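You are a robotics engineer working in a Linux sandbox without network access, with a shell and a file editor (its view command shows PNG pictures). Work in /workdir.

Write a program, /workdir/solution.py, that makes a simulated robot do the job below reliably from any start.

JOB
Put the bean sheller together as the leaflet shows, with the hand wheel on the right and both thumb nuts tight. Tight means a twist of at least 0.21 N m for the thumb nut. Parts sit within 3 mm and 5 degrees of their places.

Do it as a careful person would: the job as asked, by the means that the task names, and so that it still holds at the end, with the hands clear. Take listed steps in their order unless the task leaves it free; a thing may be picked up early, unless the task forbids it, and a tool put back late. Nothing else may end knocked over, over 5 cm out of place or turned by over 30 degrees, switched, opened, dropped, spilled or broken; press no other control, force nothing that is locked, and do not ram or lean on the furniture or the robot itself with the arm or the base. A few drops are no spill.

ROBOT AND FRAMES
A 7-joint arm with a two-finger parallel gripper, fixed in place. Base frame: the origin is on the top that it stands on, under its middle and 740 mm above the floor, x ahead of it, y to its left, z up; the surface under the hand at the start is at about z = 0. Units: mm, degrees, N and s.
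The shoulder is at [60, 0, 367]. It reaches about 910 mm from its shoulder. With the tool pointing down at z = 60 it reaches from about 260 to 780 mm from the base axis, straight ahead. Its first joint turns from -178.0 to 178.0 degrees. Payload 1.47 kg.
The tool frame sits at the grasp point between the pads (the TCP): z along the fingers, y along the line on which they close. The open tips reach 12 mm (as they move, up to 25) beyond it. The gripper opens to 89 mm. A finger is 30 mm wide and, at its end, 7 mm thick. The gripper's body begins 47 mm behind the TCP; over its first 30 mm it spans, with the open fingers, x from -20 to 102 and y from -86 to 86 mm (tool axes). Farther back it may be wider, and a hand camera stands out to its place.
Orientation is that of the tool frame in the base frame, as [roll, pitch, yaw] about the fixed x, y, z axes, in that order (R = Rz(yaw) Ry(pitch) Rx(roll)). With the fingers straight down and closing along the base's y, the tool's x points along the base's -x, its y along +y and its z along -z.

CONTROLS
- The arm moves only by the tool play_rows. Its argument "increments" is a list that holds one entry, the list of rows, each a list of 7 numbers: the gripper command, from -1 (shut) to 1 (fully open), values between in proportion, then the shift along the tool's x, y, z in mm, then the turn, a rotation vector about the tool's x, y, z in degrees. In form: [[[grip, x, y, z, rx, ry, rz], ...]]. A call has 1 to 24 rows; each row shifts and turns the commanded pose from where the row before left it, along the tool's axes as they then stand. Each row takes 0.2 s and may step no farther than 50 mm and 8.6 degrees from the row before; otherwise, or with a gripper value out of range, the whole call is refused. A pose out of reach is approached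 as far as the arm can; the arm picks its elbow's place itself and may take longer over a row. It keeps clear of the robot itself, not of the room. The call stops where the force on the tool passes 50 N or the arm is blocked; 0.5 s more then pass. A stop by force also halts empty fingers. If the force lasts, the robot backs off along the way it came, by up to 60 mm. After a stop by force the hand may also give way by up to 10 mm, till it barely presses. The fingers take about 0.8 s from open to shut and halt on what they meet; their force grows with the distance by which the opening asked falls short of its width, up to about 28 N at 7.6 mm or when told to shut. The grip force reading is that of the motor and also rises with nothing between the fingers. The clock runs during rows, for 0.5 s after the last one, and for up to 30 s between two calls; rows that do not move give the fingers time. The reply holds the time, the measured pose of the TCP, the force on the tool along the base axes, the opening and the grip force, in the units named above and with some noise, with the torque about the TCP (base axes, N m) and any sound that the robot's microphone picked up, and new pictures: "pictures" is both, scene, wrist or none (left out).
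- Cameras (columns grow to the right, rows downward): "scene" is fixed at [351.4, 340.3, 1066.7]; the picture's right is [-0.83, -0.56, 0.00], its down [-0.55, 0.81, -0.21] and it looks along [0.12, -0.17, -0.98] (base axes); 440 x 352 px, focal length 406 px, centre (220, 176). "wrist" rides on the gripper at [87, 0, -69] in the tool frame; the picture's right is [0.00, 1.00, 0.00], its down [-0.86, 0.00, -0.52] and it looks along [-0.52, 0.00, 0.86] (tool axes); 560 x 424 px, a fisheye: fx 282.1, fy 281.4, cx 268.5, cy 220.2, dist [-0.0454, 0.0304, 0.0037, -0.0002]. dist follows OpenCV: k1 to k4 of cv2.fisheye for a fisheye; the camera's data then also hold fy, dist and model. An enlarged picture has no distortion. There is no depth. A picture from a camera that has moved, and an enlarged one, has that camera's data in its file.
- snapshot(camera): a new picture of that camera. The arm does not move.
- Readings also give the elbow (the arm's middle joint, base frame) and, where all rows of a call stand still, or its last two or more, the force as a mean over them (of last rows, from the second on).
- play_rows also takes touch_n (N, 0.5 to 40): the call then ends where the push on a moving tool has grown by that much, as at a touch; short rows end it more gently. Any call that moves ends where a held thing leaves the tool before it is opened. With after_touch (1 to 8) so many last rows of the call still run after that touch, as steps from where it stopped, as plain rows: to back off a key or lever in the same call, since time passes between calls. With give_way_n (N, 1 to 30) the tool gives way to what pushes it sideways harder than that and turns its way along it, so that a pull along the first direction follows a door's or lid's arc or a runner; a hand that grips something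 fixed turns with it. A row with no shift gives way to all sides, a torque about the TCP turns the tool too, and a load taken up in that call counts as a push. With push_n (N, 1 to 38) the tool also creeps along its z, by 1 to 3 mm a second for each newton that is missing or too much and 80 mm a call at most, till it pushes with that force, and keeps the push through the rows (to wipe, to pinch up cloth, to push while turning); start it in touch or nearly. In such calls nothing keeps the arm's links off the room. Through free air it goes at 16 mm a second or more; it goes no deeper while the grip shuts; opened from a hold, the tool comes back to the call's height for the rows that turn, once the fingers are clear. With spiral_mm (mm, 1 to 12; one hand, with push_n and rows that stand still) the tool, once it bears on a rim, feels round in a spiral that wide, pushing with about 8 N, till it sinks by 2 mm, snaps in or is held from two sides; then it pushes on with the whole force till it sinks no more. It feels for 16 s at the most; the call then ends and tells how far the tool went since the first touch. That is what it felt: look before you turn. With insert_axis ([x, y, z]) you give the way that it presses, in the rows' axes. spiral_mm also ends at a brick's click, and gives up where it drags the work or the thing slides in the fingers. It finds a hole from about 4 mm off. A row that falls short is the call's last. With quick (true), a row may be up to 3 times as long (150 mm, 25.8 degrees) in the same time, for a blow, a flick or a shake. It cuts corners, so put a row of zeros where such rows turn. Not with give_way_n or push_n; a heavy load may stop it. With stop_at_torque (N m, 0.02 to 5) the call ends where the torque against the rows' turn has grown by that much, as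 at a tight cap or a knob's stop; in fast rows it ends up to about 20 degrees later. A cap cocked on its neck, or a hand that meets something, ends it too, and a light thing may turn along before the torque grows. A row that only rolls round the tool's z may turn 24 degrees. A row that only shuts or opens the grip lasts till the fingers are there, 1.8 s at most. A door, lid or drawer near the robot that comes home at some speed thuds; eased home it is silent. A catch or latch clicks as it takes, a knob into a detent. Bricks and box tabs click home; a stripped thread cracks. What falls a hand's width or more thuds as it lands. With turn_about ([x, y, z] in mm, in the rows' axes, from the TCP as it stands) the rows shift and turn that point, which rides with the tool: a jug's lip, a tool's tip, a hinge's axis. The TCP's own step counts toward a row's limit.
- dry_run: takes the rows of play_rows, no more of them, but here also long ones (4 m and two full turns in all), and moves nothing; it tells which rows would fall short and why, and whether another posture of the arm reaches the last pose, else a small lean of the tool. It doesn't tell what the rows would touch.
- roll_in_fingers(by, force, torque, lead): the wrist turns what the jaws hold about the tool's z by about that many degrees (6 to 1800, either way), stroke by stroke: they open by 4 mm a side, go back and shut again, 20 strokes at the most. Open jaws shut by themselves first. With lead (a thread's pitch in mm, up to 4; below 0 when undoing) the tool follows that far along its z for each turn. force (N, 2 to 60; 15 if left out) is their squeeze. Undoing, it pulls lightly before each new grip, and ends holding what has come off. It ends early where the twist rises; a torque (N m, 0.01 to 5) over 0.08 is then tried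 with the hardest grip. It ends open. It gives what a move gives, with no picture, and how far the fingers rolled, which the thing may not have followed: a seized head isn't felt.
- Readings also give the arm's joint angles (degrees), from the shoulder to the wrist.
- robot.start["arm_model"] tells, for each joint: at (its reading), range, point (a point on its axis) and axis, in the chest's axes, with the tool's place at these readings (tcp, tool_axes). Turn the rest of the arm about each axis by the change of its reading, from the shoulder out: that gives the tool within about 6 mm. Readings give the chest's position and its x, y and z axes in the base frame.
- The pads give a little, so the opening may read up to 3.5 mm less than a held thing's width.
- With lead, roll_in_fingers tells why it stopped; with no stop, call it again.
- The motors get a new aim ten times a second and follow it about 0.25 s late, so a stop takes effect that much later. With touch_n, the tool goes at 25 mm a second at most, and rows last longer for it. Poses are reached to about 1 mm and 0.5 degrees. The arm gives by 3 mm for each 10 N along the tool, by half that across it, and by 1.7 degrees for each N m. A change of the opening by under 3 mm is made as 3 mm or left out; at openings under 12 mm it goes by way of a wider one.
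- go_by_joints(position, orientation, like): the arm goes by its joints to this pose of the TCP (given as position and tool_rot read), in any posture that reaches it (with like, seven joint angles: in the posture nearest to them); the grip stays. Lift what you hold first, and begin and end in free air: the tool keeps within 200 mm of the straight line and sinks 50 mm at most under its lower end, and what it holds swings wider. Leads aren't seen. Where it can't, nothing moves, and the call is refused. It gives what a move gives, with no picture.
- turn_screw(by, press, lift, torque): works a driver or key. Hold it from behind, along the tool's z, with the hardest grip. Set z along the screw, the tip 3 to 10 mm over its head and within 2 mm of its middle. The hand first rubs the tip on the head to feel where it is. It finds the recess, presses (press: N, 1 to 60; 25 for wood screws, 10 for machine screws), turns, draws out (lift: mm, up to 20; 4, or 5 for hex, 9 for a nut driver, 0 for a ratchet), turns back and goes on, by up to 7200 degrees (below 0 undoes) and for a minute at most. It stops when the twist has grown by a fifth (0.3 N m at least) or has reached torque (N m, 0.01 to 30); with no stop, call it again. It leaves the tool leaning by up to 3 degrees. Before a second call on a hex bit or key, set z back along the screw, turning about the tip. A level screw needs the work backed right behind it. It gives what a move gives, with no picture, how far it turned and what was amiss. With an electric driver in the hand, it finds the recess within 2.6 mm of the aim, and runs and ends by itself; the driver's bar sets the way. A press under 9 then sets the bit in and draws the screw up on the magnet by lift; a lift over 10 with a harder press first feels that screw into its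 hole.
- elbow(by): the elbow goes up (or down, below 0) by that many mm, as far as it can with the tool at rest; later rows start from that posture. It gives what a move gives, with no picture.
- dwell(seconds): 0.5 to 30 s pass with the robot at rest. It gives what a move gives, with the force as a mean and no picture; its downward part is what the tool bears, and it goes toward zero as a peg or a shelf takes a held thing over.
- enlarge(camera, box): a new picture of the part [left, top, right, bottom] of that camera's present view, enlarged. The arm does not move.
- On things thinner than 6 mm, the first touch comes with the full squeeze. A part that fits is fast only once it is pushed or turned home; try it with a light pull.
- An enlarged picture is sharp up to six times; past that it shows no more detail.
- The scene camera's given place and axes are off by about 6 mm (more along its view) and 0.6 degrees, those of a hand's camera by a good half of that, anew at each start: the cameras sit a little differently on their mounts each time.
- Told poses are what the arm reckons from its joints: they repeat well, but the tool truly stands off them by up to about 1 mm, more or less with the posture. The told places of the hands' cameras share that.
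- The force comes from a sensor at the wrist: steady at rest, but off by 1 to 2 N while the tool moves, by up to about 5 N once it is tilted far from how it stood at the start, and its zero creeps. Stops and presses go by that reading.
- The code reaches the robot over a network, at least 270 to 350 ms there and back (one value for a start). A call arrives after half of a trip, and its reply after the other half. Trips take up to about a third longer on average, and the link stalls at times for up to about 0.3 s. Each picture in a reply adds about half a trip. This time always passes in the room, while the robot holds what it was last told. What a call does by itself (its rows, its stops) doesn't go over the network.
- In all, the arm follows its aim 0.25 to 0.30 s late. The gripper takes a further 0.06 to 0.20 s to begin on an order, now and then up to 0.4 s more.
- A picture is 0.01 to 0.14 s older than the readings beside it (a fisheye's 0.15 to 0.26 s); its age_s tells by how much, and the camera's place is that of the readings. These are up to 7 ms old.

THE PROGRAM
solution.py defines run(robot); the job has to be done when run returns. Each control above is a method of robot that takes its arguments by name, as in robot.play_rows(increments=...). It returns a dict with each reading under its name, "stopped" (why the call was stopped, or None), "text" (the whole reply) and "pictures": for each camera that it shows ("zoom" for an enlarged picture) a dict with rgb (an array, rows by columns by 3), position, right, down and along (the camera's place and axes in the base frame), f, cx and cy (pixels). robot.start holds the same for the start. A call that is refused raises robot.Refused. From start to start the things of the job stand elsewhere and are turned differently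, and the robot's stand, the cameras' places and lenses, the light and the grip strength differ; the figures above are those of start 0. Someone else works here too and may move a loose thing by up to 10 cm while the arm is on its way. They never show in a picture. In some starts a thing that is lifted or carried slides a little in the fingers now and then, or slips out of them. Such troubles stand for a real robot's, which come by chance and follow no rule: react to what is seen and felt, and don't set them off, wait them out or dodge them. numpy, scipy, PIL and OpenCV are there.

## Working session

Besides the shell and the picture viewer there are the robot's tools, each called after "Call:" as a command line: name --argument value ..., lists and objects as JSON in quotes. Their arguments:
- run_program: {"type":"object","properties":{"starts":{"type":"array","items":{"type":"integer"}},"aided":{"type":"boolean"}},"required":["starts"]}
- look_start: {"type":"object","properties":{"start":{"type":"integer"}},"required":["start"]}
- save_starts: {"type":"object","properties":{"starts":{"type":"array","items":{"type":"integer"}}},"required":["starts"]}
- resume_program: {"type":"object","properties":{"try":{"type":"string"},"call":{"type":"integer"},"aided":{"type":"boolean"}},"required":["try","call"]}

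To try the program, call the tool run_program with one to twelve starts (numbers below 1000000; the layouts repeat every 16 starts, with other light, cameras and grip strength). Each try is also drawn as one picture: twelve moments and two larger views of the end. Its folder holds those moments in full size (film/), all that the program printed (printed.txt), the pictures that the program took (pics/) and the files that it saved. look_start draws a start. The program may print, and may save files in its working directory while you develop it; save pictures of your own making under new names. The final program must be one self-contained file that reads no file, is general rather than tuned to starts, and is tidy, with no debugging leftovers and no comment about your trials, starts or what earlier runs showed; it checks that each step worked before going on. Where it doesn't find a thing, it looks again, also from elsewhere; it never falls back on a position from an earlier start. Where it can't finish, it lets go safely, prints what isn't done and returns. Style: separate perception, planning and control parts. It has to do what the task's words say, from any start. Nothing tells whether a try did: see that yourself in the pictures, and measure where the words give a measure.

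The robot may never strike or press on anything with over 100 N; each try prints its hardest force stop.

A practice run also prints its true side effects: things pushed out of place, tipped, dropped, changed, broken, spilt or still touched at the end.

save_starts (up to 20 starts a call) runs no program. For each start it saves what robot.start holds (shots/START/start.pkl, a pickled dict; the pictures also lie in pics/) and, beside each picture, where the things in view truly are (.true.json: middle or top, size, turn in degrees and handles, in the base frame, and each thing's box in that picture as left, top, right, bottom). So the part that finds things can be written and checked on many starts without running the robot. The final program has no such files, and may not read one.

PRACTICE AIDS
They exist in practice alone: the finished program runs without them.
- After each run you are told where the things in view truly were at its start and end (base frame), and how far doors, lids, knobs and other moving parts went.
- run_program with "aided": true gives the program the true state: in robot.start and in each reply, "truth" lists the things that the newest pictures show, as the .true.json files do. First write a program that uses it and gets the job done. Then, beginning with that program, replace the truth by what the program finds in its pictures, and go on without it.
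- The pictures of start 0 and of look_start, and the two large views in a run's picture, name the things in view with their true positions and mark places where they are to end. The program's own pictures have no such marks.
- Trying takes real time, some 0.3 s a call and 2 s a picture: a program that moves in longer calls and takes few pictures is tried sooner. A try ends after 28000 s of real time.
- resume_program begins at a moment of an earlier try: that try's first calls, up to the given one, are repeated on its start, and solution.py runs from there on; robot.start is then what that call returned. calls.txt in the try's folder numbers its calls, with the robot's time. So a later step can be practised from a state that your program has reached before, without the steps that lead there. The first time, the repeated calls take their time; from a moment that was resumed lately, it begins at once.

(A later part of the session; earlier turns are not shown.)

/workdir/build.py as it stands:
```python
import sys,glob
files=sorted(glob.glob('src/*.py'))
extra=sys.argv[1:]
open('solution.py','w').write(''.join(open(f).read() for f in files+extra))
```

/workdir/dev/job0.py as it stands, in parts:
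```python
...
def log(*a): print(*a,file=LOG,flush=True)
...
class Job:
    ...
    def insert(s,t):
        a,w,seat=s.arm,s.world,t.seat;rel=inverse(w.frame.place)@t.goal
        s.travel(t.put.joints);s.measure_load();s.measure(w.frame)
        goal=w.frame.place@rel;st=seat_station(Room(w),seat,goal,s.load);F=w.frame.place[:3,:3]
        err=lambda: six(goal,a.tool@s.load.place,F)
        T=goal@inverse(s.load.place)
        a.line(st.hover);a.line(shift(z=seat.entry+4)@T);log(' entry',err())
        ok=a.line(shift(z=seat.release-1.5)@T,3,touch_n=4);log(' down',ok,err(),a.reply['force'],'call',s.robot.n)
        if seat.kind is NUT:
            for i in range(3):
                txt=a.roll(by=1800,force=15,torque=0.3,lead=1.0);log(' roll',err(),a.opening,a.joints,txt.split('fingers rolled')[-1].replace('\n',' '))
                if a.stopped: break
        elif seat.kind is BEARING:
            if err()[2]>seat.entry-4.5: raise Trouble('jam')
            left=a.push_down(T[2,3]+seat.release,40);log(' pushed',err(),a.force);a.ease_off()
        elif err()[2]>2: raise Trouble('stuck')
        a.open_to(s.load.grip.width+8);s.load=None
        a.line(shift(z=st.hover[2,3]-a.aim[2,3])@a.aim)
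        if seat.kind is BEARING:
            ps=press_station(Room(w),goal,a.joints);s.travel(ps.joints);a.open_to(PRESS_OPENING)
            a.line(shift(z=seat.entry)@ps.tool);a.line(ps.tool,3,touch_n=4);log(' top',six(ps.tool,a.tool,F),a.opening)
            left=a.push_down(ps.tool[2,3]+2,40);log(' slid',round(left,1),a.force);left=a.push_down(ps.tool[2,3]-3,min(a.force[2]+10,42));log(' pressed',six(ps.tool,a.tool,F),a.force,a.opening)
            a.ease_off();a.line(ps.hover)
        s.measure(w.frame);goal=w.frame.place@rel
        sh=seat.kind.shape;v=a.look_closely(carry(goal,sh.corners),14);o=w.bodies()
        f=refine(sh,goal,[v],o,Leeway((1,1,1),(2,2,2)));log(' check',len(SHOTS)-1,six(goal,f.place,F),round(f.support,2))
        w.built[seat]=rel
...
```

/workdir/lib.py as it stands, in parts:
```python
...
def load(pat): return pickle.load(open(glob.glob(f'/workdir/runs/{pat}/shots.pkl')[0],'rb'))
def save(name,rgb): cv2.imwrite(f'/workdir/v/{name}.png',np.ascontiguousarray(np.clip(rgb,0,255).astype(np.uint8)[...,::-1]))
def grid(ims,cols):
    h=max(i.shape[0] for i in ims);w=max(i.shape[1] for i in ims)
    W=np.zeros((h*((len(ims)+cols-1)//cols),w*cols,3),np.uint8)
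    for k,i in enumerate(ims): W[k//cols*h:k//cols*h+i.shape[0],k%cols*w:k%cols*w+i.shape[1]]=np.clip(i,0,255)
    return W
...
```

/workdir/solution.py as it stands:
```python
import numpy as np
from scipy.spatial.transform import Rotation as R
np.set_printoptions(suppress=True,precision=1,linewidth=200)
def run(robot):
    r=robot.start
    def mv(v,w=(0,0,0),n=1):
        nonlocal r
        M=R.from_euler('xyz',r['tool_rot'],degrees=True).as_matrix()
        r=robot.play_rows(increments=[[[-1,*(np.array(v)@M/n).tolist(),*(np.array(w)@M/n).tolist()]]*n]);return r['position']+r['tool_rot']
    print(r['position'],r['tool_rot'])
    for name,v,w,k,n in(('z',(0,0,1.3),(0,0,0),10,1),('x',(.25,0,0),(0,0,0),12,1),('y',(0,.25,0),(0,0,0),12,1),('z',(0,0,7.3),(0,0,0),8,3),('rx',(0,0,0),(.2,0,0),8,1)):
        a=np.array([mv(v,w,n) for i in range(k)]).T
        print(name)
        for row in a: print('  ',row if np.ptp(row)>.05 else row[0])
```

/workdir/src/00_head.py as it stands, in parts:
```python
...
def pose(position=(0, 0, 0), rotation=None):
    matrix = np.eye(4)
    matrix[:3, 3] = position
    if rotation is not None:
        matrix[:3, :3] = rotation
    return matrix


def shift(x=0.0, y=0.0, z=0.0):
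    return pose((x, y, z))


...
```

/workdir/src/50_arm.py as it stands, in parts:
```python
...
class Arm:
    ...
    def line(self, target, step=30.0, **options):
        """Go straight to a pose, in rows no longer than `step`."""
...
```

View /workdir/start0/pics/000_scene.png

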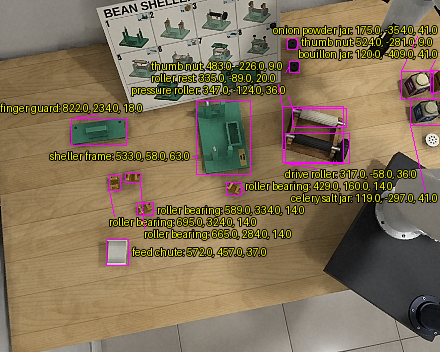

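```bash
cd /workdir && python3 - <<'E'
s=open('dev/job0.py').read()
old=s[s.index("        a.line(st.hover);a.line(shift(z=seat.entry+4)@T)"):s.index("        if seat.kind is NUT:")]
new='''        a.line(st.hover);a.line(shift(z=seat.entry+4)@T);log(' entry',err())
        for dx in (0,.8,-.8,1.6,-1.6,2.4,-2.4):
            Td=pose(F[:,0]*dx)@T
            if dx: a.line(shift(z=seat.entry)@Td,5)
            ok=a.line(shift(z=seat.release-1.5)@Td,3,touch_n=4);log(' down',dx,ok,err(),a.reply['force'],a.reply['moment'],'call',s.robot.n)
            if seat.kind is not BEARING or err()[2]<seat.entry-5: break
'''
s=s.replace(old,new)
open('dev/job0.py','w').write(s)
E
python3 build.py dev/job0.py
```

```text
(no output)
```

Call:
run_program --starts '[111]' --aided true

```text
start 111: the program ran to its end; ended at 161 s after 100 calls; force stops 1, the hardest at 50 N; side effects: sh drive is still touched; picture: runs/020_start111/film.png
truly, at the start (base frame, mm): sheller frame middle [350.0, 175.0, 63.0], turned 99.0 degrees; roller bearing middle [380.0, 437.0, 14.0], turned 85.0 degrees; roller bearing middle [421.0, 370.0, 14.0], turned 26.0 degrees; roller bearing middle [346.0, 340.0, 14.0], turned -174.0 degrees; roller bearing middle [214.0, 292.0, 14.0], turned 7.0 degrees; drive roller middle [240.0, -85.0, 36.0], turned -74.0 degrees; pressure roller middle [307.0, -58.0, 36.0], turned -74.0 degrees; feed chute middle [242.0, 374.0, 37.0], turned -154.0 degrees; finger guard middle [494.0, 531.0, 18.0], turned -153.0 degrees; thumb nut middle [383.0, -49.0, 9.0], turned 175.0 degrees; thumb nut middle [464.0, -22.0, 9.0], turned -175.0 degrees; sheller leaflet middle [582.0, 227.0, 133.0], turned -90.0 degrees
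truly, at the end (base frame, mm): sheller frame middle [350.0, 175.0, 63.0], turned 99.0 degrees; roller bearing middle [380.0, 437.0, 14.0], turned 85.0 degrees; roller bearing middle [421.0, 370.0, 14.0], turned 26.0 degrees; roller bearing middle [331.0, 232.0, 86.0], turned 99.0 degrees; roller bearing middle [351.0, 112.0, 109.0], turned -81.0 degrees; drive roller middle [340.0, 182.0, 103.0], turned 99.0 degrees; pressure roller middle [309.0, -58.0, 36.0], turned -74.0 degrees; feed chute middle [242.0, 374.0, 37.0], turned -154.0 degrees; finger guard middle [494.0, 531.0, 18.0], turned -153.0 degrees; thumb nut middle [383.0, -49.0, 9.0], turned 175.0 degrees; thumb nut middle [464.0, -22.0, 9.0], turned -175.0 degrees; sheller leaflet middle [582.0, 227.0, 133.0], turned -90.0 degrees; roller rest middle [274.0, -68.0, 20.0], turned -74.0 degrees
crash
```

```bash
cd /workdir && cat runs/020_start111/log.txt | cut -c1-220
```

```text
mount [ 0.47 -0.02  0.13  0.08 -0.09 -0.07]
left lower bearing call 17 [214. 292.  14.] 0.4 0 [ 62. -11.   0. 156.   0.  34. -35.] [ 21. -15.   0. 160.   0.  35.  12.]
 measure bearing 8 [ 0.21  0.41 -0.8   0.2  -0.03  0.2 ] 0.79
 grip True 19.2 [-0.05 -0.68  0.44 -0.29 -0.11 -0.2 ] [0.1, 0.0, -0.2]
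 lifted 19.2 [0.1, 0.1, -1.1]
 load 9 [ 0.58 -0.43  0.78  0.29  0.34  0.15] 0.82
 measure frame 10 [ 0.01 -0.05  0.2  -0.03  0.03 -0.06] 0.74
 entry [ 0.08 -0.47 62.33 -0.11 -0.12 -0.  ]
 down 0 False [ 0.06  0.65 52.73 -0.11 -0.12 -0.  ] [-0.3, -0.2, 0.5] [0.0, 0.02, 0.0] call 31
 pushed [ 0.03 -0.78 49.23  0.09 -0.42  0.1 ] [-13.7  -8.2  42.9]
 top [-0.34 -0.15 53.78  0.03  0.17  0.05] 13.7
 slid 50.0 [-15.1  -3.7  44.5]
 pressed [ 1.41 -1.85 51.98  0.53 -0.23 -0.15] [-15.1  -3.7  44.5] 12.5
   # 47 play_rows stopped in row 1: the held thing left the tool; the commanded pose is now the measured one
 measure frame 11 [ 0.    0.05 -0.19  0.02  0.04  0.02] 0.68
 check 12 [-0.02 -0.94 -0.64  1.24 -0.34  1.35] 0.15
right lower bearing call 50 [346. 340.  14.] 0.5 0 [ 50.   9.   0. 133.   0.  38. -46.] [ 40.  -6.   1. 151.  -0.  35.  31.]
 measure bearing 13 [-0.38  0.07 -1.06 -0.27  0.02  0.29] 0.67
 grip True 19.2 [ 0.21  0.03  0.   -0.05 -0.18  0.11] [-0.3, 0.0, 0.2]
 lifted 19.2 [0.1, -0.1, -1.0]
 load 14 [-0.4   0.02  0.27  0.44  0.44  0.25] 0.84
 measure frame 15 [-0.36  0.38  0.19 -0.   -0.11 -0.03] 0.75
 entry [ 0.67  0.18 62.52  0.07 -0.19  0.11]
 down 0 False [ 0.47  0.18 52.52  0.17 -0.09  0.11] [-0.1, -0.1, 0.1] [-0.01, 0.01, 0.0] call 64
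 pushed [ 0.76 -0.47 37.62  0.17 -0.09  0.01] [-9.2 -7.4 30.9]
 top [-0.37 -0.09 41.75  0.11 -0.05 -0.14] 13.7
   # 81 play_rows stopped in row 1: the force on the tool passed its limit at 50 N (the readings are from after the stop); the commanded pose is now the measured one
 slid 27.4 [-1.1  0.6  2.1]
 pressed [ 2.14 -1.41 29.05 -0.08  0.15 -0.14] [-4.8 -2.7 13.8] 13.9
 measure frame 16 [ 0.15 -0.03  0.27 -0.01 -0.06 -0.02] 0.7
 check 17 [-2.47  0.34  0.35  5.41  4.58  0.96] 0.29
drive roller call 86 [240. -85.  36.] 1.5 20 [  -6.  -15.   -6.  156.  -13.   57. -109.] [ 35. -11.  -0. 155.   0.  36. 115.]
 measure drive roller 18 [ 0.74  0.29 -1.65 -0.01  0.02 -0.63] 0.72
 grip True 26.9 [-0.64  0.46 -0.42  0.1   0.33  0.13] [-2.6, 0.8, 0.5]
 lifted 26.9 [0.0, -0.1, -1.8]
 load 19 [-0.54 -0.07 -1.38 -0.27 -0.24  0.13] 0.59
 measure frame 20 [ 0.07 -0.1   0.47 -0.01  0.1   0.16] 0.73
 entry [ 1.15 -0.59 34.95  0.01 -0.33 -0.21]
 down 0 False [ 1.18 -0.62 34.92  0.01 -0.43 -0.11] [-1.0, 0.0, 1.3] [0.08, 0.04, 0.0] call 100
Traceback (most recent call last):
  File "solution.py", line 1287, in run
    try: Job(Tap(robot)).run()
         ~~~~~~~~~~~~~~~~~~~^^
  File "solution.py", line 1285, in run
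    s.pick(t);s.insert(t)
              ~~~~~~~~^^^
  File "solution.py", line 1268, in insert
    elif err()[2]>2: raise Trouble('stuck')
                     ^^^^^^^^^^^^^^^^^^^^^^
<run_path>.Trouble: stuck
```

View /workdir/runs/020_start111/film.png

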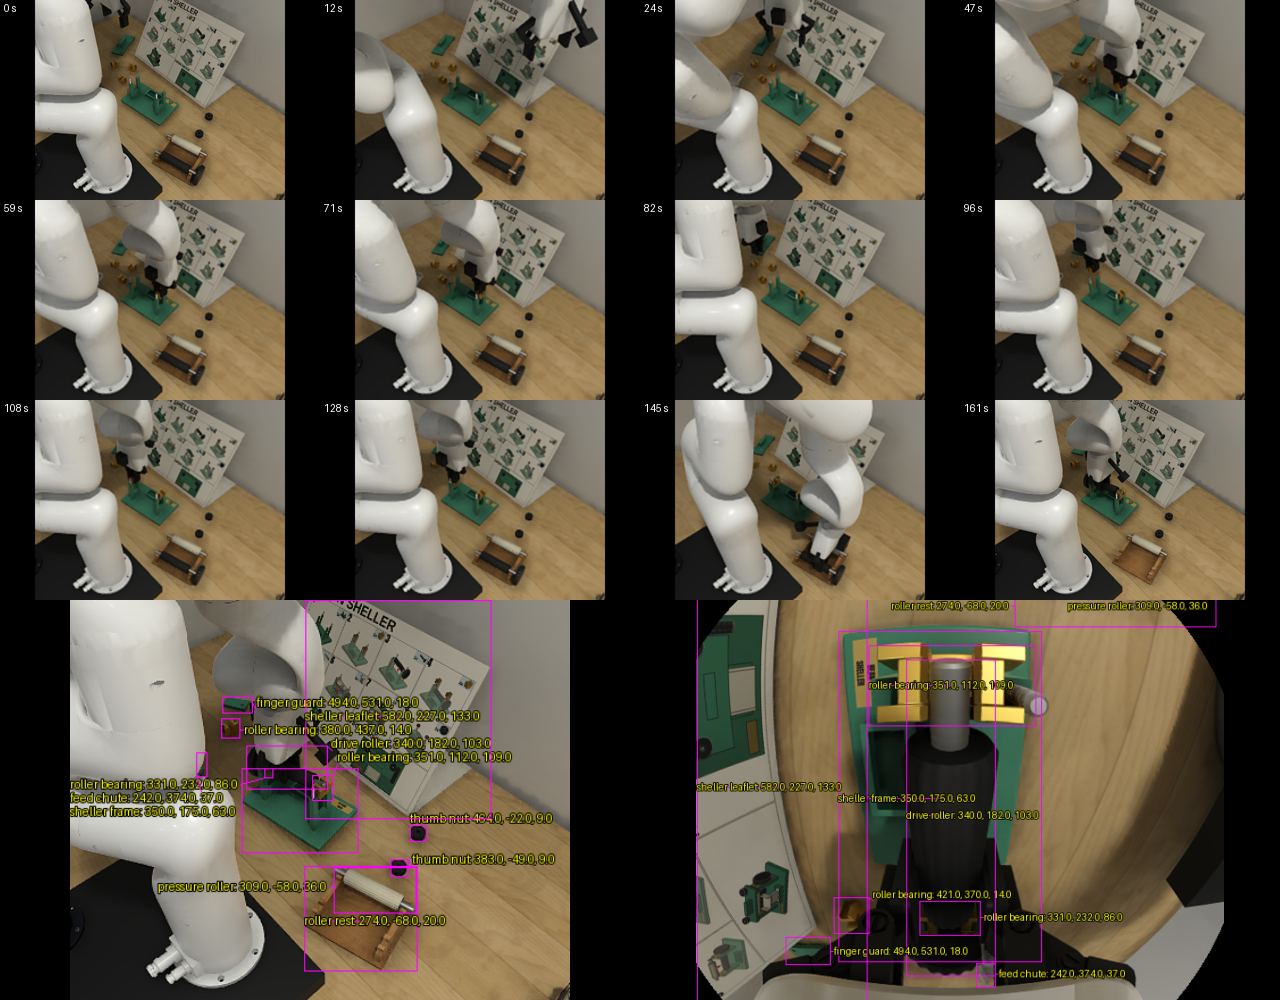

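```bash
cd /workdir && ls runs | tail -8; for r in runs/017* runs/018*; do echo == $r; ls $r; head -c 3500 $r/printed.txt; head -c 2500 $r/log.txt; done; sed -n 28,48p runs/020_start111/calls.txt | cut -c1-250
```

```text
014_start110
014_start111
015_start111
016_start111
017_start111
018_start111
019_start111
020_start111
== runs/017_start111
calls.txt
film
film.png
pics
printed.txt
solution.py
[(0.0, 3.3), (0.0, 8.6), (0.0, 12.1), (0.0, 14.5), (0.8, 18.3), (1.6, 20.9), (1.8, 22.1), (2.8, 24.2), (4.2, 24.7), (6.3, 25.3), (7.4, 24.6), (8.6, 24.7), (9.8, 25.2), (11.9, 25.4), (13.5, 25.3), (15.1, 24.8), (16.2, 25.1), (18.0, 24.8), (19.1, 25.3), (21.2, 25.4), (22.6, 24.9), (24.2, 24.9), (25.5, 24.9), (27.1, 24.9), (28.7, 24.2), (30.7, 24.0), (31.5, 24.5), (33.1, 23.9), (35.2, 23.9), (36.3, 23.9), (38.1, 24.2), (39.9, 23.7), (40.4, 23.6), (42.3, 23.9), (44.1, 23.4), (45.7, 24.0), (47.1, 23.8), (48.0, 23.5), (50.0, 23.7), (51.1, 23.3)] None [-7.2, -1.6, 23.3] [-0.03, 0.1, 0.02]
== runs/018_start111
calls.txt
film
film.png
log.txt
pics
printed.txt
shots.pkl
solution.py
crash
mount [ 0.38  0.05  0.24  0.09 -0.1  -0.06]
left lower bearing call 17 [214. 292.  14.] 0.4 0 [ 62. -11.   0. 156.   0.  34. -35.] [ 21. -15.  -0. 160.   0.  35.  12.]
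 measure bearing 8 [ 0.01  0.41 -1.06  0.19 -0.01  0.17] 0.79
 grip True 18.7 [-0.57  0.12  0.1  -0.1   0.1  -0.07] [-0.1, -0.1, 0.2]
 lifted 18.7 [0.2, 0.0, -0.7]
 load 9 [-0.1  -0.14 -0.19 -0.06  0.52  0.06] 0.84
 measure frame 10 [ 0.01 -0.01  0.12 -0.03 -0.08 -0.02] 0.74
 entry [ 0.17  0.41 62.2  -0.08  0.04 -0.01]
 down False [ 0.75  0.31 54.6  -0.08  0.04  0.09] [-0.2, 0.0, 0.3] call 31
Traceback (most recent call last):
  File "solution.py", line 1283, in run
    try: Job(Tap(robot)).run()
         ~~~~~~~~~~~~~~~~~~~^^
  File "solution.py", line 1281, in run
    s.pick(t);s.insert(t)
              ~~~~~~~~^^^
  File "solution.py", line 1262, in insert
    if err()[2]>seat.entry-4.5: raise Trouble('jam')
                                ^^^^^^^^^^^^^^^^^^^^
<run_path>.Trouble: jam

28 48.2 s enlarge
29 50.1 s play_rows
30 51.4 s play_rows
31 53.3 s play_rows
32 54.8 s play_rows
33 56.3 s play_rows
34 57.5 s play_rows
35 58.6 s play_rows
36 60.5 s play_rows
37 62.3 s play_rows
38 63.6 s play_rows
39 64.9 s go_by_joints
40 66.2 s play_rows
41 67.3 s play_rows
42 68.8 s play_rows
43 71.0 s play_rows
44 73.0 s play_rows
45 74.1 s play_rows
46 75.2 s play_rows
47 76.5 s play_rows
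48 78.1 s play_rowshead: cannot open 'runs/017_start111/log.txt' for reading: No such file or directory
```

```bash
cd /workdir && tail -25 runs/017_start111/solution.py | cut -c1-260; cat runs/017_start111/calls.txt | head -5; grep -n "lower bearing" -A8 runs/016_start111/log.txt | head -40 | cut -c1-200
```

```text
def run(robot):
    r=robot.start;out=[]
    z0=r['position'][2]
    for i in range(40):
        r=robot.play_rows(increments=[[[-1,0,0,1.5,0,0,0]]])
        out.append((round(z0-r['position'][2],1),r['force'][2]))
        if r['force'][2]>38 or r['stopped']: break
    print(out,r['stopped'],r['force'],r['moment'])
    robot.snapshot(camera='wrist');robot.enlarge(camera='wrist',box=[190,170,350,330])
1 1.5 s play_rows
2 6.9 s go_by_joints
3 7.3 s snapshot
4 9.5 s go_by_joints
5 9.9 s snapshot
2:left lower bearing call 17 [214. 292.  14.] 1.1 0 [ 62. -11.   0. 156.   0.  34. -35.] [ 21. -15.  -0. 160.   0.  35.  12.]
3- measure bearing 8 [-0.02  0.74 -0.69  0.27  0.    0.16] 0.76
4- grip True 19.2 [-0.01 -0.24  0.13 -0.17 -0.03 -0.16] [0.0, -0.2, -0.1]
5- lifted 19.2 [-0.2, -0.2, -0.8]
6- load 9 [0.58 0.3  0.85 0.2  0.34 0.06] 0.84
7- measure frame 10 [ 0.02 -0.03 -0.02 -0.05 -0.09 -0.08] 0.73
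8- entry [ 0.06  0.04 62.51 -0.29 -0.11  0.1 ] fall 0.0
9- load 11 [-0.46 -0.06  0.65 -0.02 -0.16  0.01] 0.85
10- measure frame 12 [ 0.04  0.08  0.06  0.01  0.07 -0.  ] 0.72
--
33:right lower bearing call 39 [346. 340.  14.] 1.1 0 [ 50.   9.   0. 133.   0.  38. -46.] [ 42.  -6.  -1. 151.   0.  35.  31.]
34- measure bearing 15 [-0.2   0.2  -1.14 -0.26  0.03  0.25] 0.69
35- grip True 18.7 [ 0.38 -0.23 -0.12  0.02  0.13 -0.15] [0.0, -0.3, 0.0]
36- lifted 18.7 [-0.3, -0.2, -1.0]
37- load 16 [-0.12  0.26  0.53  0.04  0.13  0.01] 0.85
38- measure frame 17 [-0.68  0.08  0.14 -0.03  0.02 -0.06] 0.73
39- entry [ 0.41  0.25 61.19  0.11 -0.02 -0.18] fall 0.0
40- load 18 [ 0.12  0.5  -0.6  -0.15 -0.03 -0.08] 0.84
41- measure frame 19 [-0.04 -0.23  0.02  0.01 -0.01  0.  ] 0.7
```

```bash
cd /workdir && cat > q.py <<'E'
exec(open('lib.py').read())
S=load('020_start111')
print(len(S),[s['rgb'].shape for s in S[8:]])
save('a',grid([S[i]['rgb'] for i in (11,12,16,17)],2))
E
python3 q.py
```

```text
21 [(560, 560, 3), (560, 560, 3), (560, 560, 3), (560, 560, 3), (560, 560, 3), (560, 560, 3), (560, 560, 3), (560, 560, 3), (560, 560, 3), (560, 560, 3), (560, 560, 3), (560, 560, 3), (560, 560, 3)]
```

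View /workdir/v/a.png

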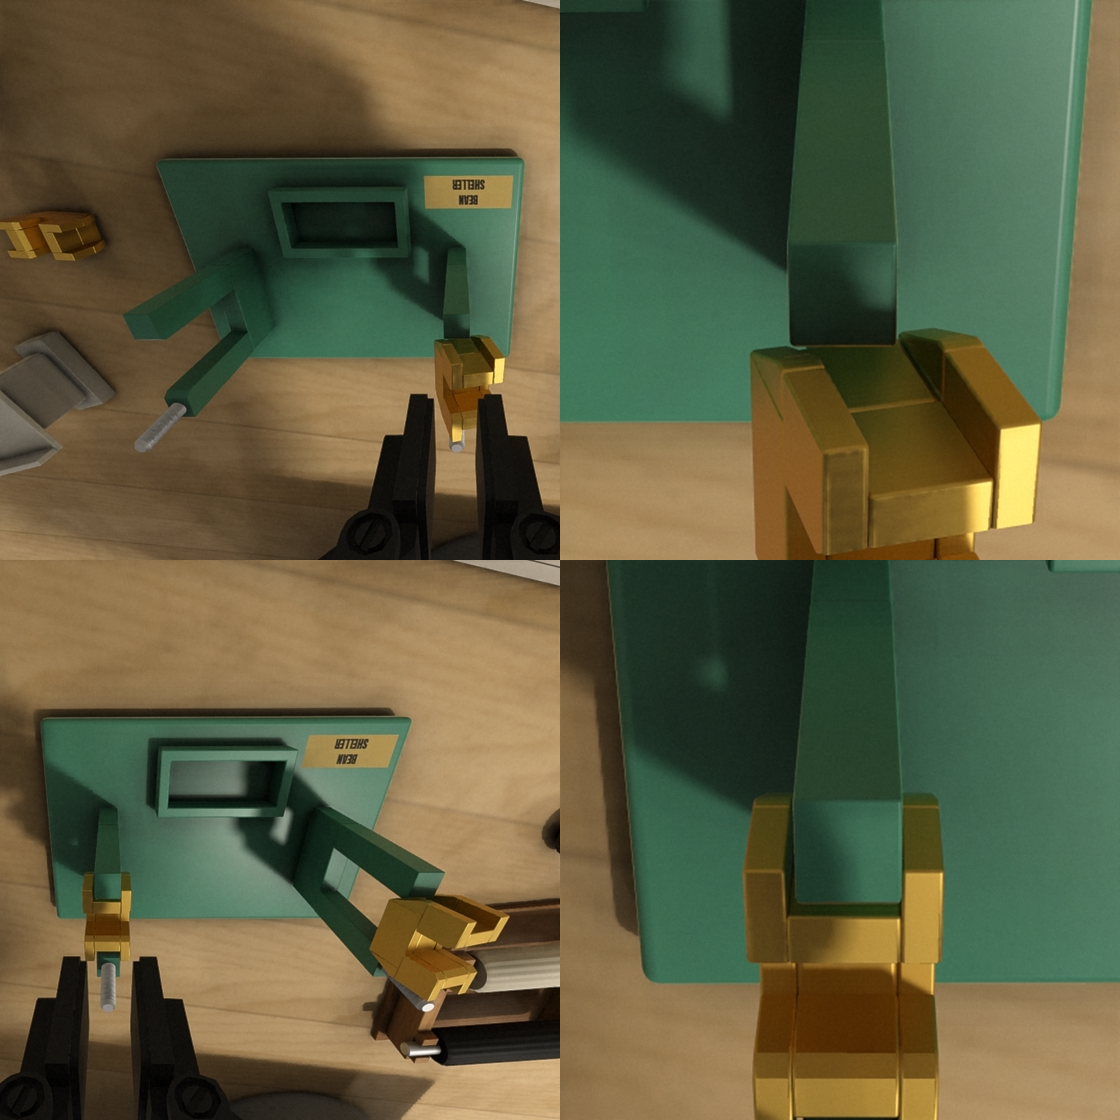

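```bash
cd /workdir && cat > q.py <<'E'
exec(open('lib.py').read())
S=load('020_start111');S2=load('016_start111')
g=lambda im:(255*(im/255)**.7)
save('a',grid([g(S[i]['rgb']) for i in (8,9,13)]+[g(S2[11]['rgb'])],2))
E
python3 q.py
```

```text
(no output)
```

View /workdir/v/a.png

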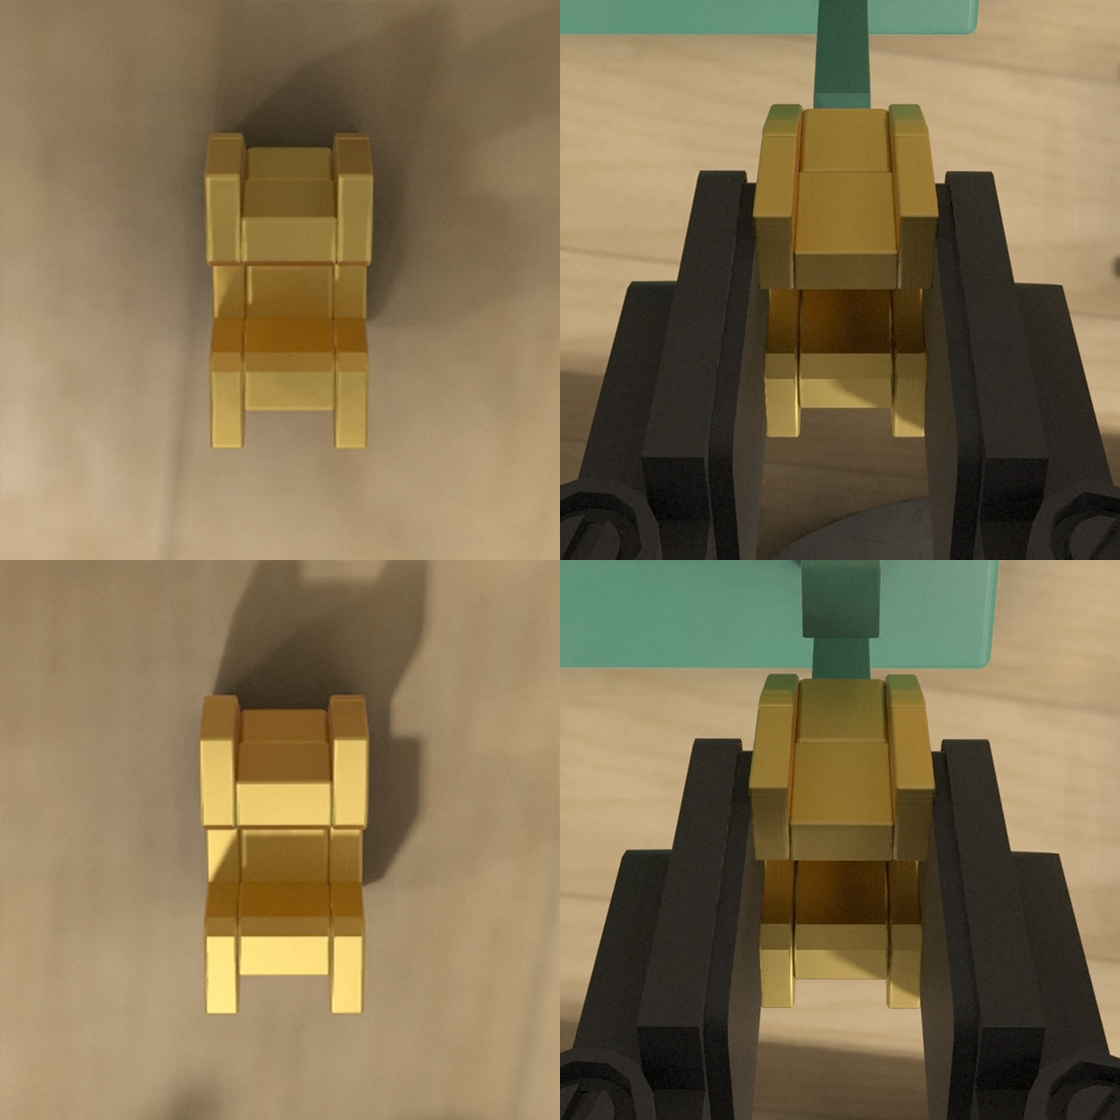

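```bash
cd /workdir && cat > solution.py <<'E'
import numpy as np
from scipy.spatial.transform import Rotation as R
np.set_printoptions(suppress=True,precision=1,linewidth=220)
def run(robot):
    r=robot.start;F=R.from_euler('z',99,degrees=True).as_matrix();log=open('log.txt','w')
    M=R.from_euler('xyz',r['tool_rot'],degrees=True).as_matrix()
    p0=np.array(r['position']);aim=np.zeros(3)
    def to(q,n=1):
        nonlocal r,aim
        v=F@(q-aim)@M/n
        r=robot.play_rows(increments=[[[-1,*v.tolist(),0,0,0]]*n]);aim=q.copy()
        p=(np.array(r['position'])-p0)@F
        if r['stopped']: print(r['stopped'],file=log);aim=p.copy()
        return p,np.array(r['force'])@F,np.array(r['moment'])@F
    for dx,dy in((0,0.5),(1,0.5),(-1,.5),(2,.5),(-2,.5)):
        to(np.array([dx,dy,2.]),3);p,f,m=to(np.array([dx,dy,-5.]),3);print('offset',dx,dy,file=log)
        for i in range(22):
            p,f,m=to(aim+np.r_[f[:2]*.12,-1.5]);print('  ',p+[0,0,62.3],f,m*100,aim,file=log)
            if f[2]>36 or p[2]<-19: break
        p,f,m=to(np.array([dx,dy,2.]),12);print(' out',p,f,file=log)
    log.close()
E
```

```text
(no output)
```

Call:
resume_program --try "020_start111" --call 30

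```text
start 111: the program ran to its end; ended at 173 s after 98 calls; force stops 0; side effects: sh bearing3 is still touched; picture: runs/021_start111/film.png
truly, at the start (base frame, mm): sheller frame middle [350.0, 175.0, 63.0], turned 99.0 degrees; roller bearing middle [380.0, 437.0, 14.0], turned 85.0 degrees; roller bearing middle [421.0, 370.0, 14.0], turned 26.0 degrees; roller bearing middle [346.0, 340.0, 14.0], turned -174.0 degrees; roller bearing middle [214.0, 292.0, 14.0], turned 7.0 degrees; drive roller middle [240.0, -85.0, 36.0], turned -74.0 degrees; pressure roller middle [307.0, -58.0, 36.0], turned -74.0 degrees; feed chute middle [242.0, 374.0, 37.0], turned -154.0 degrees; finger guard middle [494.0, 531.0, 18.0], turned -153.0 degrees; thumb nut middle [383.0, -49.0, 9.0], turned 175.0 degrees; thumb nut middle [464.0, -22.0, 9.0], turned -175.0 degrees; sheller leaflet middle [582.0, 227.0, 133.0], turned -90.0 degrees
truly, at the end (base frame, mm): sheller frame middle [350.0, 174.0, 63.0], turned 99.0 degrees; roller bearing middle [380.0, 437.0, 14.0], turned 85.0 degrees; roller bearing middle [421.0, 370.0, 14.0], turned 26.0 degrees; roller bearing middle [346.0, 340.0, 14.0], turned -174.0 degrees; roller bearing middle [350.0, 112.0, 127.0], turned -81.0 degrees; drive roller middle [240.0, -85.0, 36.0], turned -74.0 degrees; pressure roller middle [307.0, -58.0, 36.0], turned -74.0 degrees; feed chute middle [242.0, 374.0, 37.0], turned -154.0 degrees; finger guard middle [494.0, 531.0, 18.0], turned -153.0 degrees; thumb nut middle [383.0, -49.0, 9.0], turned 175.0 degrees; thumb nut middle [464.0, -22.0, 9.0], turned -175.0 degrees; roller rest middle [272.0, -68.0, 20.0], turned -74.0 degrees; sheller leaflet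 middle [582.0, 227.0, 133.0], turned -90.0 degrees
```

```bash
cd /workdir && cat runs/021*/log.txt
```

```text
offset 0 0.5
   [-0.1  0.9 55.7] [-0.1  0.2 -0.7] [-2.1 -0.7 -1. ] [-0.   0.5 -6.5]
   [ 0.   0.9 54.1] [ 0.   0.3 -0.7] [-4.   0.6 -1. ] [-0.   0.5 -8. ]
   [-0.1  0.9 52.9] [-0.1  0.6 -0.1] [ 2.  -0.3  0. ] [-0.   0.6 -9.5]
   [-0.   1.1 52.5] [-0.4  1.4  3. ] [ 4.  -0.6  1. ] [ -0.    0.6 -11. ]
   [-0.   1.1 52.5] [-0.7  2.7  5.9] [ 7.1 -0.1  0. ] [ -0.1   0.8 -12.5]
   [-0.1  1.  52.5] [ 0.2  3.6 10.5] [15.3 -5.5 -1. ] [ -0.2   1.1 -14. ]
   [-0.1  1.1 52.5] [-2.1  3.4 12.8] [13.5  1.9  4. ] [ -0.1   1.6 -15.5]
   [-0.1  1.1 52.5] [-2.9  5.6 18.5] [18.2  0.1  3. ] [ -0.4   2.  -17. ]
   [-0.1  1.1 52.5] [-1.7  5.3 20.1] [19.8 -3.1  2. ] [ -0.7   2.6 -18.5]
   [-0.2  1.1 52.5] [-2.2  7.3 25.6] [24.4 -5.9  2. ] [ -0.9   3.3 -20. ]
   [-0.3  1.3 52.4] [-1.1  7.2 27.3] [19.8 -9.2  4. ] [ -1.2   4.2 -21.5]
   [ 0.   1.4 51.2] [-1.9  5.8 28.2] [10.2 -5.7  5. ] [ -1.3   5.  -23. ]
   [-0.3  1.3 50.6] [-0.5  5.2 28.3] [  7.5 -10.3   3. ] [ -1.6   5.7 -24.5]
   [-0.2  1.1 49.4] [-2.8  3.9 29. ] [12.2 -6.   3. ] [ -1.6   6.3 -26. ]
   [-0.2  1.1 49.4] [-1.6  4.5 32.2] [14.9 -8.4  3. ] [ -2.    6.8 -27.5]
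   [-0.3  1.2 49.3] [-0.9  5.4 36.5] [ 15.2 -12.5   5. ] [ -2.1   7.4 -29. ]
 out [0.8 0.2 2.5] [-0.1  0.1 -1. ]
offset 1 0.5
   [ 1.5  1.2 55.9] [-0.1  0.1 -1. ] [-2.3 -1.7  0. ] [ 1.   0.5 -6.5]
   [ 1.7  1.1 54.7] [-0.1  0.2 -1. ] [-2.1 -0.7 -1. ] [ 1.   0.5 -8. ]
   [ 1.8  1.1 52.9] [-0.2  0.  -1. ] [-1.5 -2.8  0. ] [ 1.   0.5 -9.5]
   [ 1.8  0.9 51.4] [-0.2  0.  -1. ] [-0.6 -4.  -1. ] [  1.    0.5 -11. ]
   [ 1.7  1.2 50. ] [-0.3  0.4 -0.9] [ 0.  -6.1 -1. ] [  0.9   0.5 -12.5]
   [ 1.6  1.5 49.3] [-0.1  1.6  0.6] [ 2.7 -2.4 -2. ] [  0.9   0.6 -14. ]
   [ 1.5  1.5 49.3] [1.6 4.7 6.1] [10.4 -4.7 -4. ] [  0.9   0.8 -15.5]
   [ 1.6  1.5 49.3] [-0.7  4.6  8.5] [12.6  3.1 -2. ] [  1.1   1.4 -17. ]
   [ 1.6  1.5 49.2] [-1.1  6.9 14. ] [16.2  6.5 -5. ] [  1.    1.9 -18.5]
   [ 1.6  1.5 49.2] [ 0.1  6.7 15.9] [20.   4.9 -4. ] [  0.8   2.7 -20. ]
   [ 1.8  1.5 49.1] [-0.8  6.1 19.8] [20.5  7.9 -4. ] [  0.9   3.5 -21.5]
   [ 1.8  1.5 49.1] [-1.1  7.3 22.7] [19.8 10.  -5. ] [  0.8   4.3 -23. ]
   [ 1.9  1.6 49.1] [-1.8  7.  26.9] [22.9 16.6 -5. ] [  0.6   5.1 -24.5]
   [ 1.9  1.7 49.1] [-0.7  6.9 28.8] [22.7 15.6 -6. ] [  0.4   6.  -26. ]
   [ 1.9  1.7 49. ] [ 0.6  8.  33.3] [24.7 15.3 -7. ] [  0.3   6.8 -27.5]
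   [ 1.9  1.8 49. ] [-1.7  7.9 35.6] [23.7 21.6 -6. ] [  0.4   7.8 -29. ]
   [ 1.9  1.9 49. ] [-0.5  8.8 40.3] [26.  23.2 -6. ] [  0.2   8.7 -30.5]
 out [2.3 0.1 2.3] [-0.3  0.2 -1.1]
offset -1 0.5
   [-0.2  0.3 56. ] [ 0.   0.2 -0.8] [-3.   0.5  0. ] [-1.   0.5 -6.5]
   [-0.2  0.2 54.6] [-0.2  0.3 -0.8] [-4.4 -2.3  0. ] [-1.   0.5 -8. ]
   [-0.2  0.3 52.8] [-0.1  0.2 -0.9] [-3.4 -2.5  0. ] [-1.   0.6 -9.5]
   [-0.4  0.3 51.3] [0.1 2.1 3.2] [15.8 -2.5  1. ] [ -1.    0.6 -11. ]
   [-0.4  1.1 50.2] [0.1 1.8 0.7] [ 1.  -0.2  0. ] [ -1.    0.9 -12.5]
   [-0.4  1.4 49.5] [-0.1  2.   1. ] [ 2.7 -2.4  1. ] [ -1.    1.1 -14. ]
   [-0.3  1.5 49.2] [-2.   5.   6.2] [8.2 0.7 2. ] [ -1.    1.3 -15.5]
   [-0.3  1.5 49.2] [-1.1  5.   8.8] [10.7 -2.7  1. ] [ -1.3   1.9 -17. ]
   [-0.4  1.5 49.2] [-0.3  5.8 13.4] [15.9 -8.6  1. ] [ -1.4   2.5 -18.5]
   [-0.4  1.6 49.2] [-2.6  5.5 15.6] [13.7 -3.2  3. ] [ -1.4   3.2 -20. ]
   [-0.4  1.6 49.2] [-1.7  6.4 20.3] [16.2 -6.6  1. ] [ -1.7   3.9 -21.5]
   [-0.4  1.7 49.2] [-2.   7.6 23.1] [17.2 -6.8  3. ] [ -1.9   4.6 -23. ]
   [-0.4  1.7 49.2] [-3.3  7.2 27.3] [21.6 -4.4  3. ] [ -2.2   5.6 -24.5]
   [-0.5  1.8 49.1] [-2.2  7.2 29.2] [20.  -8.2  3. ] [ -2.6   6.4 -26. ]
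   [-0.6  1.8 49.1] [-1.6  8.4 33.9] [ 21.3 -12.5   4. ] [ -2.9   7.3 -27.5]
   [-0.7  1.9 49.1] [-2.5  6.7 35. ] [ 25.4 -12.1   5. ] [ -3.    8.3 -29. ]
   [-0.7  1.9 49.1] [-1.6  7.6 39.6] [ 28.4 -12.6   3. ] [ -3.3   9.1 -30.5]
 out [0.4 0.3 2.6] [-0.2  0.1 -0.9]
offset 2 0.5
   [ 3.4  0.5 56.3] [-0.2  0.  -0.5] [-0.5 -3.   0. ] [ 2.   0.5 -6.5]
   [ 3.2  0.6 54.5] [ 0.   0.1 -0.9] [-1.1 -0.8  0. ] [ 2.   0.5 -8. ]
   [ 3.3  0.5 52.9] [ 0.2  0.5 -1.1] [-6.6  3.1  0. ] [ 2.   0.5 -9.5]
   [ 3.1  0.6 51.3] [-0.2  0.1 -0.7] [-1.5 -2.8 -1. ] [  2.    0.6 -11. ]
   [ 3.1  1.3 50.4] [-0.   1.2  0.5] [ 4.  -0.6 -2. ] [  2.    0.6 -12.5]
   [ 3.1  1.6 49. ] [-0.2  2.7  2.2] [ 7.1 -0.1 -3. ] [  2.    0.7 -14. ]
   [ 3.2  1.6 49. ] [-2.   4.7  6.6] [12.3  7.2 -4. ] [  1.9   1.1 -15.5]
   [ 3.2  1.6 49. ] [-0.8  4.6  8.7] [14.2  6.9 -6. ] [  1.7   1.6 -17. ]
   [ 3.2  1.7 49. ] [ 0.4  5.4 13.2] [18.2  6.2 -7. ] [  1.6   2.2 -18.5]
   [ 3.1  1.7 49. ] [ 0.3  6.4 16. ] [18.5  8.2 -8. ] [  1.6   2.8 -20. ]
   [ 3.2  1.7 49. ] [-0.9  6.  20.1] [24.2 12.4 -7. ] [  1.7   3.6 -21.5]
   [ 3.2  1.8 49. ] [-1.   7.  22.8] [21.4 13.8 -8. ] [  1.6   4.3 -23. ]
   [ 3.2  1.8 49. ] [-2.1  6.7 27. ] [26.2 18.1 -8. ] [  1.4   5.2 -24.5]
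   [ 3.2  1.9 49. ] [-0.7  6.6 28.9] [24.5 20.4 -9. ] [  1.2   6.  -26. ]
   [ 3.3  2.  48.9] [-1.   8.9 34.4] [ 26.6  21.1 -10. ] [  1.1   6.8 -27.5]
   [ 3.4  2.  48.9] [-1.9  7.5 35.9] [28.4 25.9 -8. ] [  1.    7.8 -29. ]
   [ 3.4  2.1 48.9] [-0.9  8.4 40.5] [30.1 23.6 -9. ] [  0.8   8.7 -30.5]
 out [3.3 0.4 1.9] [-0.2  0.2 -1. ]
offset -2 0.5
   [-1.1  0.4 56.4] [-0.  -0.1 -0.9] [ 2.  -0.3 -1. ] [-2.   0.5 -6.5]
   [-0.1  0.3 54.3] [ 0.1 -0.  -0.8] [-1.   0.2  0. ] [-2.   0.5 -8. ]
   [-0.   0.4 53. ] [-0.1  0.1 -0.7] [-1.3 -1.8 -1. ] [-2.   0.5 -9.5]
   [-0.6  0.7 51.6] [-0.4  1.5  0.5] [0.5 3.  0. ] [ -2.    0.5 -11. ]
   [-0.4  1.  50.9] [-0.   2.3  1.9] [ 0.7 -2.1  0. ] [ -2.    0.7 -12.5]
   [-0.4  2.  49. ] [0.1 2.8 2.1] [5.3 1.2 1. ] [ -2.   1. -14.]
   [-0.4  2.  49. ] [0.3 5.8 7.6] [15.8 -2.5  2. ] [ -2.    1.3 -15.5]
   [-0.4  2.  49. ] [-0.7  4.5  8.9] [16.9 -1.7  2. ] [ -2.   2. -17.]
   [-0.4  2.  49. ] [-1.3  6.6 14.6] [20.1 -1.2  2. ] [ -2.1   2.5 -18.5]
   [-0.5  2.  49. ] [-0.1  6.4 16.4] [21.6 -4.4  3. ] [ -2.2   3.3 -20. ]
   [-0.5  2.1 49. ] [-1.3  5.9 20.6] [22.9 -2.6  3. ] [ -2.2   4.1 -21.5]
   [-0.5  2.2 49. ] [-1.8  7.1 23.4] [22.2 -6.6  3. ] [ -2.4   4.8 -23. ]
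   [-0.5  2.2 49. ] [-3.   6.8 27.6] [27.8 -3.4  3. ] [ -2.6   5.7 -24.5]
   [-0.5  2.3 49. ] [-2.   6.8 29.2] [25.2 -7.   3. ] [ -3.    6.5 -26. ]
   [-0.6  2.3 48.9] [-2.6  9.1 34.9] [25.2 -7.   3. ] [ -3.2   7.3 -27.5]
   [-0.6  2.4 48.9] [-3.6  7.8 36.2] [27.2 -7.3  4. ] [ -3.5   8.4 -29. ]
 out [-0.6  0.9  2.2] [-0.   0.4 -0.8]
```

```bash
cd /workdir && cat > solution.py <<'E'
import numpy as np,pickle
from scipy.spatial.transform import Rotation as R
np.set_printoptions(suppress=True,precision=1,linewidth=220)
def run(robot):
    r=robot.start;F=R.from_euler('z',99,degrees=True).as_matrix();log=open('log.txt','w');S=[]
    M=R.from_euler('xyz',r['tool_rot'],degrees=True).as_matrix()
    p0=np.array(r['position']);aim=np.zeros(3)
    def to(q,n=1):
        nonlocal r,aim
        v=F@(q-aim)@M/n
        r=robot.play_rows(increments=[[[-1,*v.tolist(),0,0,0]]*n]);aim=q.copy()
        p=(np.array(r['position'])-p0)@F
        if r['stopped']: print(r['stopped'],file=log);aim=p.copy()
        return p,np.array(r['force'])@F,np.array(r['moment'])@F
    for dx,dy in((0,0),(.4,0),(.8,0),(1.2,0),(1.6,0),(2,0),(-.6,0),(-1.2,0)):
        to(np.array([dx,dy,2.]),3);p,f,m=to(np.array([dx,dy,-5.]),3);o=[]
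        for i in range(22):
            p,f,m=to(aim+np.r_[0,0,-1.5]);o.append((round(p[0],1).item(),round(p[2]+62.3,1).item(),round(f[2]).__int__()))
            if f[2]>11 or p[2]<-19: break
        z=robot.enlarge(camera='wrist',box=[225,150,315,240]);S.append(dict(z['pictures']['zoom'],p=p))
        print(dx,o,p,'rx',round((-.041*f[0]-m[1])/f[2]*1e3,1),[t['centre'] for t in z['truth'] if t['centre'][2]>90 and 'bear' in t['name']],file=log)
        p,f,m=to(np.array([dx,dy,2.]),6);print('   out',p,f,file=log)
    log.close();pickle.dump(S,open('shots.pkl','wb'))
E
```

```text
(no output)
```

Call:
resume_program --try "020_start111" --call 30 --aided true

```text
start 111: the program ran to its end; ended at 155 s after 86 calls; force stops 0; side effects: sh bearing3 is still touched; picture: runs/022_start111/film.png
truly, at the start (base frame, mm): sheller frame middle [350.0, 175.0, 63.0], turned 99.0 degrees; roller bearing middle [380.0, 437.0, 14.0], turned 85.0 degrees; roller bearing middle [421.0, 370.0, 14.0], turned 26.0 degrees; roller bearing middle [346.0, 340.0, 14.0], turned -174.0 degrees; roller bearing middle [214.0, 292.0, 14.0], turned 7.0 degrees; drive roller middle [240.0, -85.0, 36.0], turned -74.0 degrees; pressure roller middle [307.0, -58.0, 36.0], turned -74.0 degrees; feed chute middle [242.0, 374.0, 37.0], turned -154.0 degrees; finger guard middle [494.0, 531.0, 18.0], turned -153.0 degrees; thumb nut middle [383.0, -49.0, 9.0], turned 175.0 degrees; thumb nut middle [464.0, -22.0, 9.0], turned -175.0 degrees; sheller leaflet middle [582.0, 227.0, 133.0], turned -90.0 degrees
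truly, at the end (base frame, mm): sheller frame middle [350.0, 175.0, 63.0], turned 99.0 degrees; roller bearing middle [380.0, 437.0, 14.0], turned 85.0 degrees; roller bearing middle [421.0, 370.0, 14.0], turned 26.0 degrees; roller bearing middle [346.0, 340.0, 14.0], turned -174.0 degrees; roller bearing middle [351.0, 111.0, 123.0], turned -81.0 degrees; drive roller middle [240.0, -85.0, 36.0], turned -74.0 degrees; pressure roller middle [307.0, -58.0, 36.0], turned -74.0 degrees; feed chute middle [242.0, 374.0, 37.0], turned -154.0 degrees; finger guard middle [494.0, 531.0, 18.0], turned -153.0 degrees; thumb nut middle [383.0, -49.0, 9.0], turned 175.0 degrees; thumb nut middle [464.0, -22.0, 9.0], turned -175.0 degrees; roller rest middle [272.0, -68.0, 20.0], turned -74.0 degrees; sheller leaflet middle [582.0, 227.0, 133.0], turned -90.0 degrees
```

```bash
cd /workdir && cat runs/022*/log.txt; cat > q.py <<'E'
exec(open('lib.py').read())
S=load('022_start111')
g=lambda im:cv2.resize((255*(im/255)**.7),(400,400),interpolation=cv2.INTER_AREA)
save('a',grid([g(s['rgb']) for s in S],4))
E
python3 q.py
```

```text
0 [(0.2, 56.1, 0), (0.2, 54.2, -1), (0.2, 53.3, 1), (0.2, 53.2, 6), (0.2, 53.2, 9), (0.8, 52.8, 13)] [ 0.8  0.7 -9.5] rx 1.0 [[351.0, 114.0, 111.0]]
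   out [0.1 0.5 1.8] [-0.1  0.3 -0.8]
0.4 [(-0.1, 55.9, -1), (0.2, 54.6, -1), (0.1, 52.9, 0), (0.3, 52.6, 3), (0.3, 52.6, 6), (0.3, 52.6, 12)] [ 0.3  1.  -9.7] rx 8.1 [[351.0, 113.0, 111.0]]
   out [0.4 0.2 2.6] [-0.1  0.1 -0.8]
0.8 [(0.5, 56.3, -1), (0.4, 55.2, -1), (0.4, 53.5, -1), (0.4, 51.9, 1), (0.4, 51.9, 6), (0.4, 51.9, 8), (0.5, 51.8, 14)] [  0.5   0.6 -10.5] rx 2.5 [[351.0, 114.0, 110.0]]
   out [1.  0.3 2.3] [-0.1  0.3 -0.9]
1.2 [(0.9, 56.2, -1), (0.9, 54.9, -1), (1.0, 53.4, -1), (0.8, 52.3, 1), (0.8, 52.3, 6), (0.8, 52.3, 8), (0.8, 52.2, 14)] [  0.8   0.6 -10.1] rx 1.0 [[351.0, 114.0, 111.0]]
   out [1.1 0.3 2.5] [ 0.2 -0.  -1. ]
1.6 [(1.1, 56.8, -1), (1.1, 54.4, -1), (1.1, 53.2, -1), (1.0, 52.1, 0), (1.0, 52.1, 6), (1.0, 52.0, 9), (1.1, 51.9, 14)] [  1.1   0.7 -10.4] rx 2.5 [[351.0, 114.0, 110.0]]
   out [1.4 0.2 2.2] [-0.   0.4 -0.6]
2 [(1.4, 56.3, -1), (1.3, 54.8, -1), (1.3, 53.6, 0), (1.4, 52.3, 1), (1.4, 52.3, 7), (1.4, 52.3, 9), (1.3, 51.8, 13)] [  1.3   0.7 -10.5] rx -2.6 [[351.0, 114.0, 110.0]]
   out [1.8 0.3 2.3] [-0.2  0.3 -0.8]
-0.6 [(-1.3, 56.2, -1), (-1.0, 55.0, -1), (-1.4, 53.0, 0), (-1.3, 52.5, 2), (-1.3, 52.5, 7), (-1.4, 52.5, 9), (-1.4, 52.5, 14)] [-1.4  1.  -9.8] rx 8.8 [[351.0, 112.0, 111.0]]
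   out [-0.8  0.2  2.6] [ 0.   0.3 -1. ]
-1.2 [(-1.6, 56.5, -1), (-2.2, 55.0, -1), (-1.8, 53.1, 0), (-2.2, 52.5, 2), (-2.1, 52.5, 7), (-2.2, 52.5, 9), (-2.2, 52.5, 14)] [-2.2  1.  -9.8] rx 7.9 [[351.0, 111.0, 111.0]]
   out [-1.9  0.7  2.1] [ 0.1 -0.  -0.8]
```

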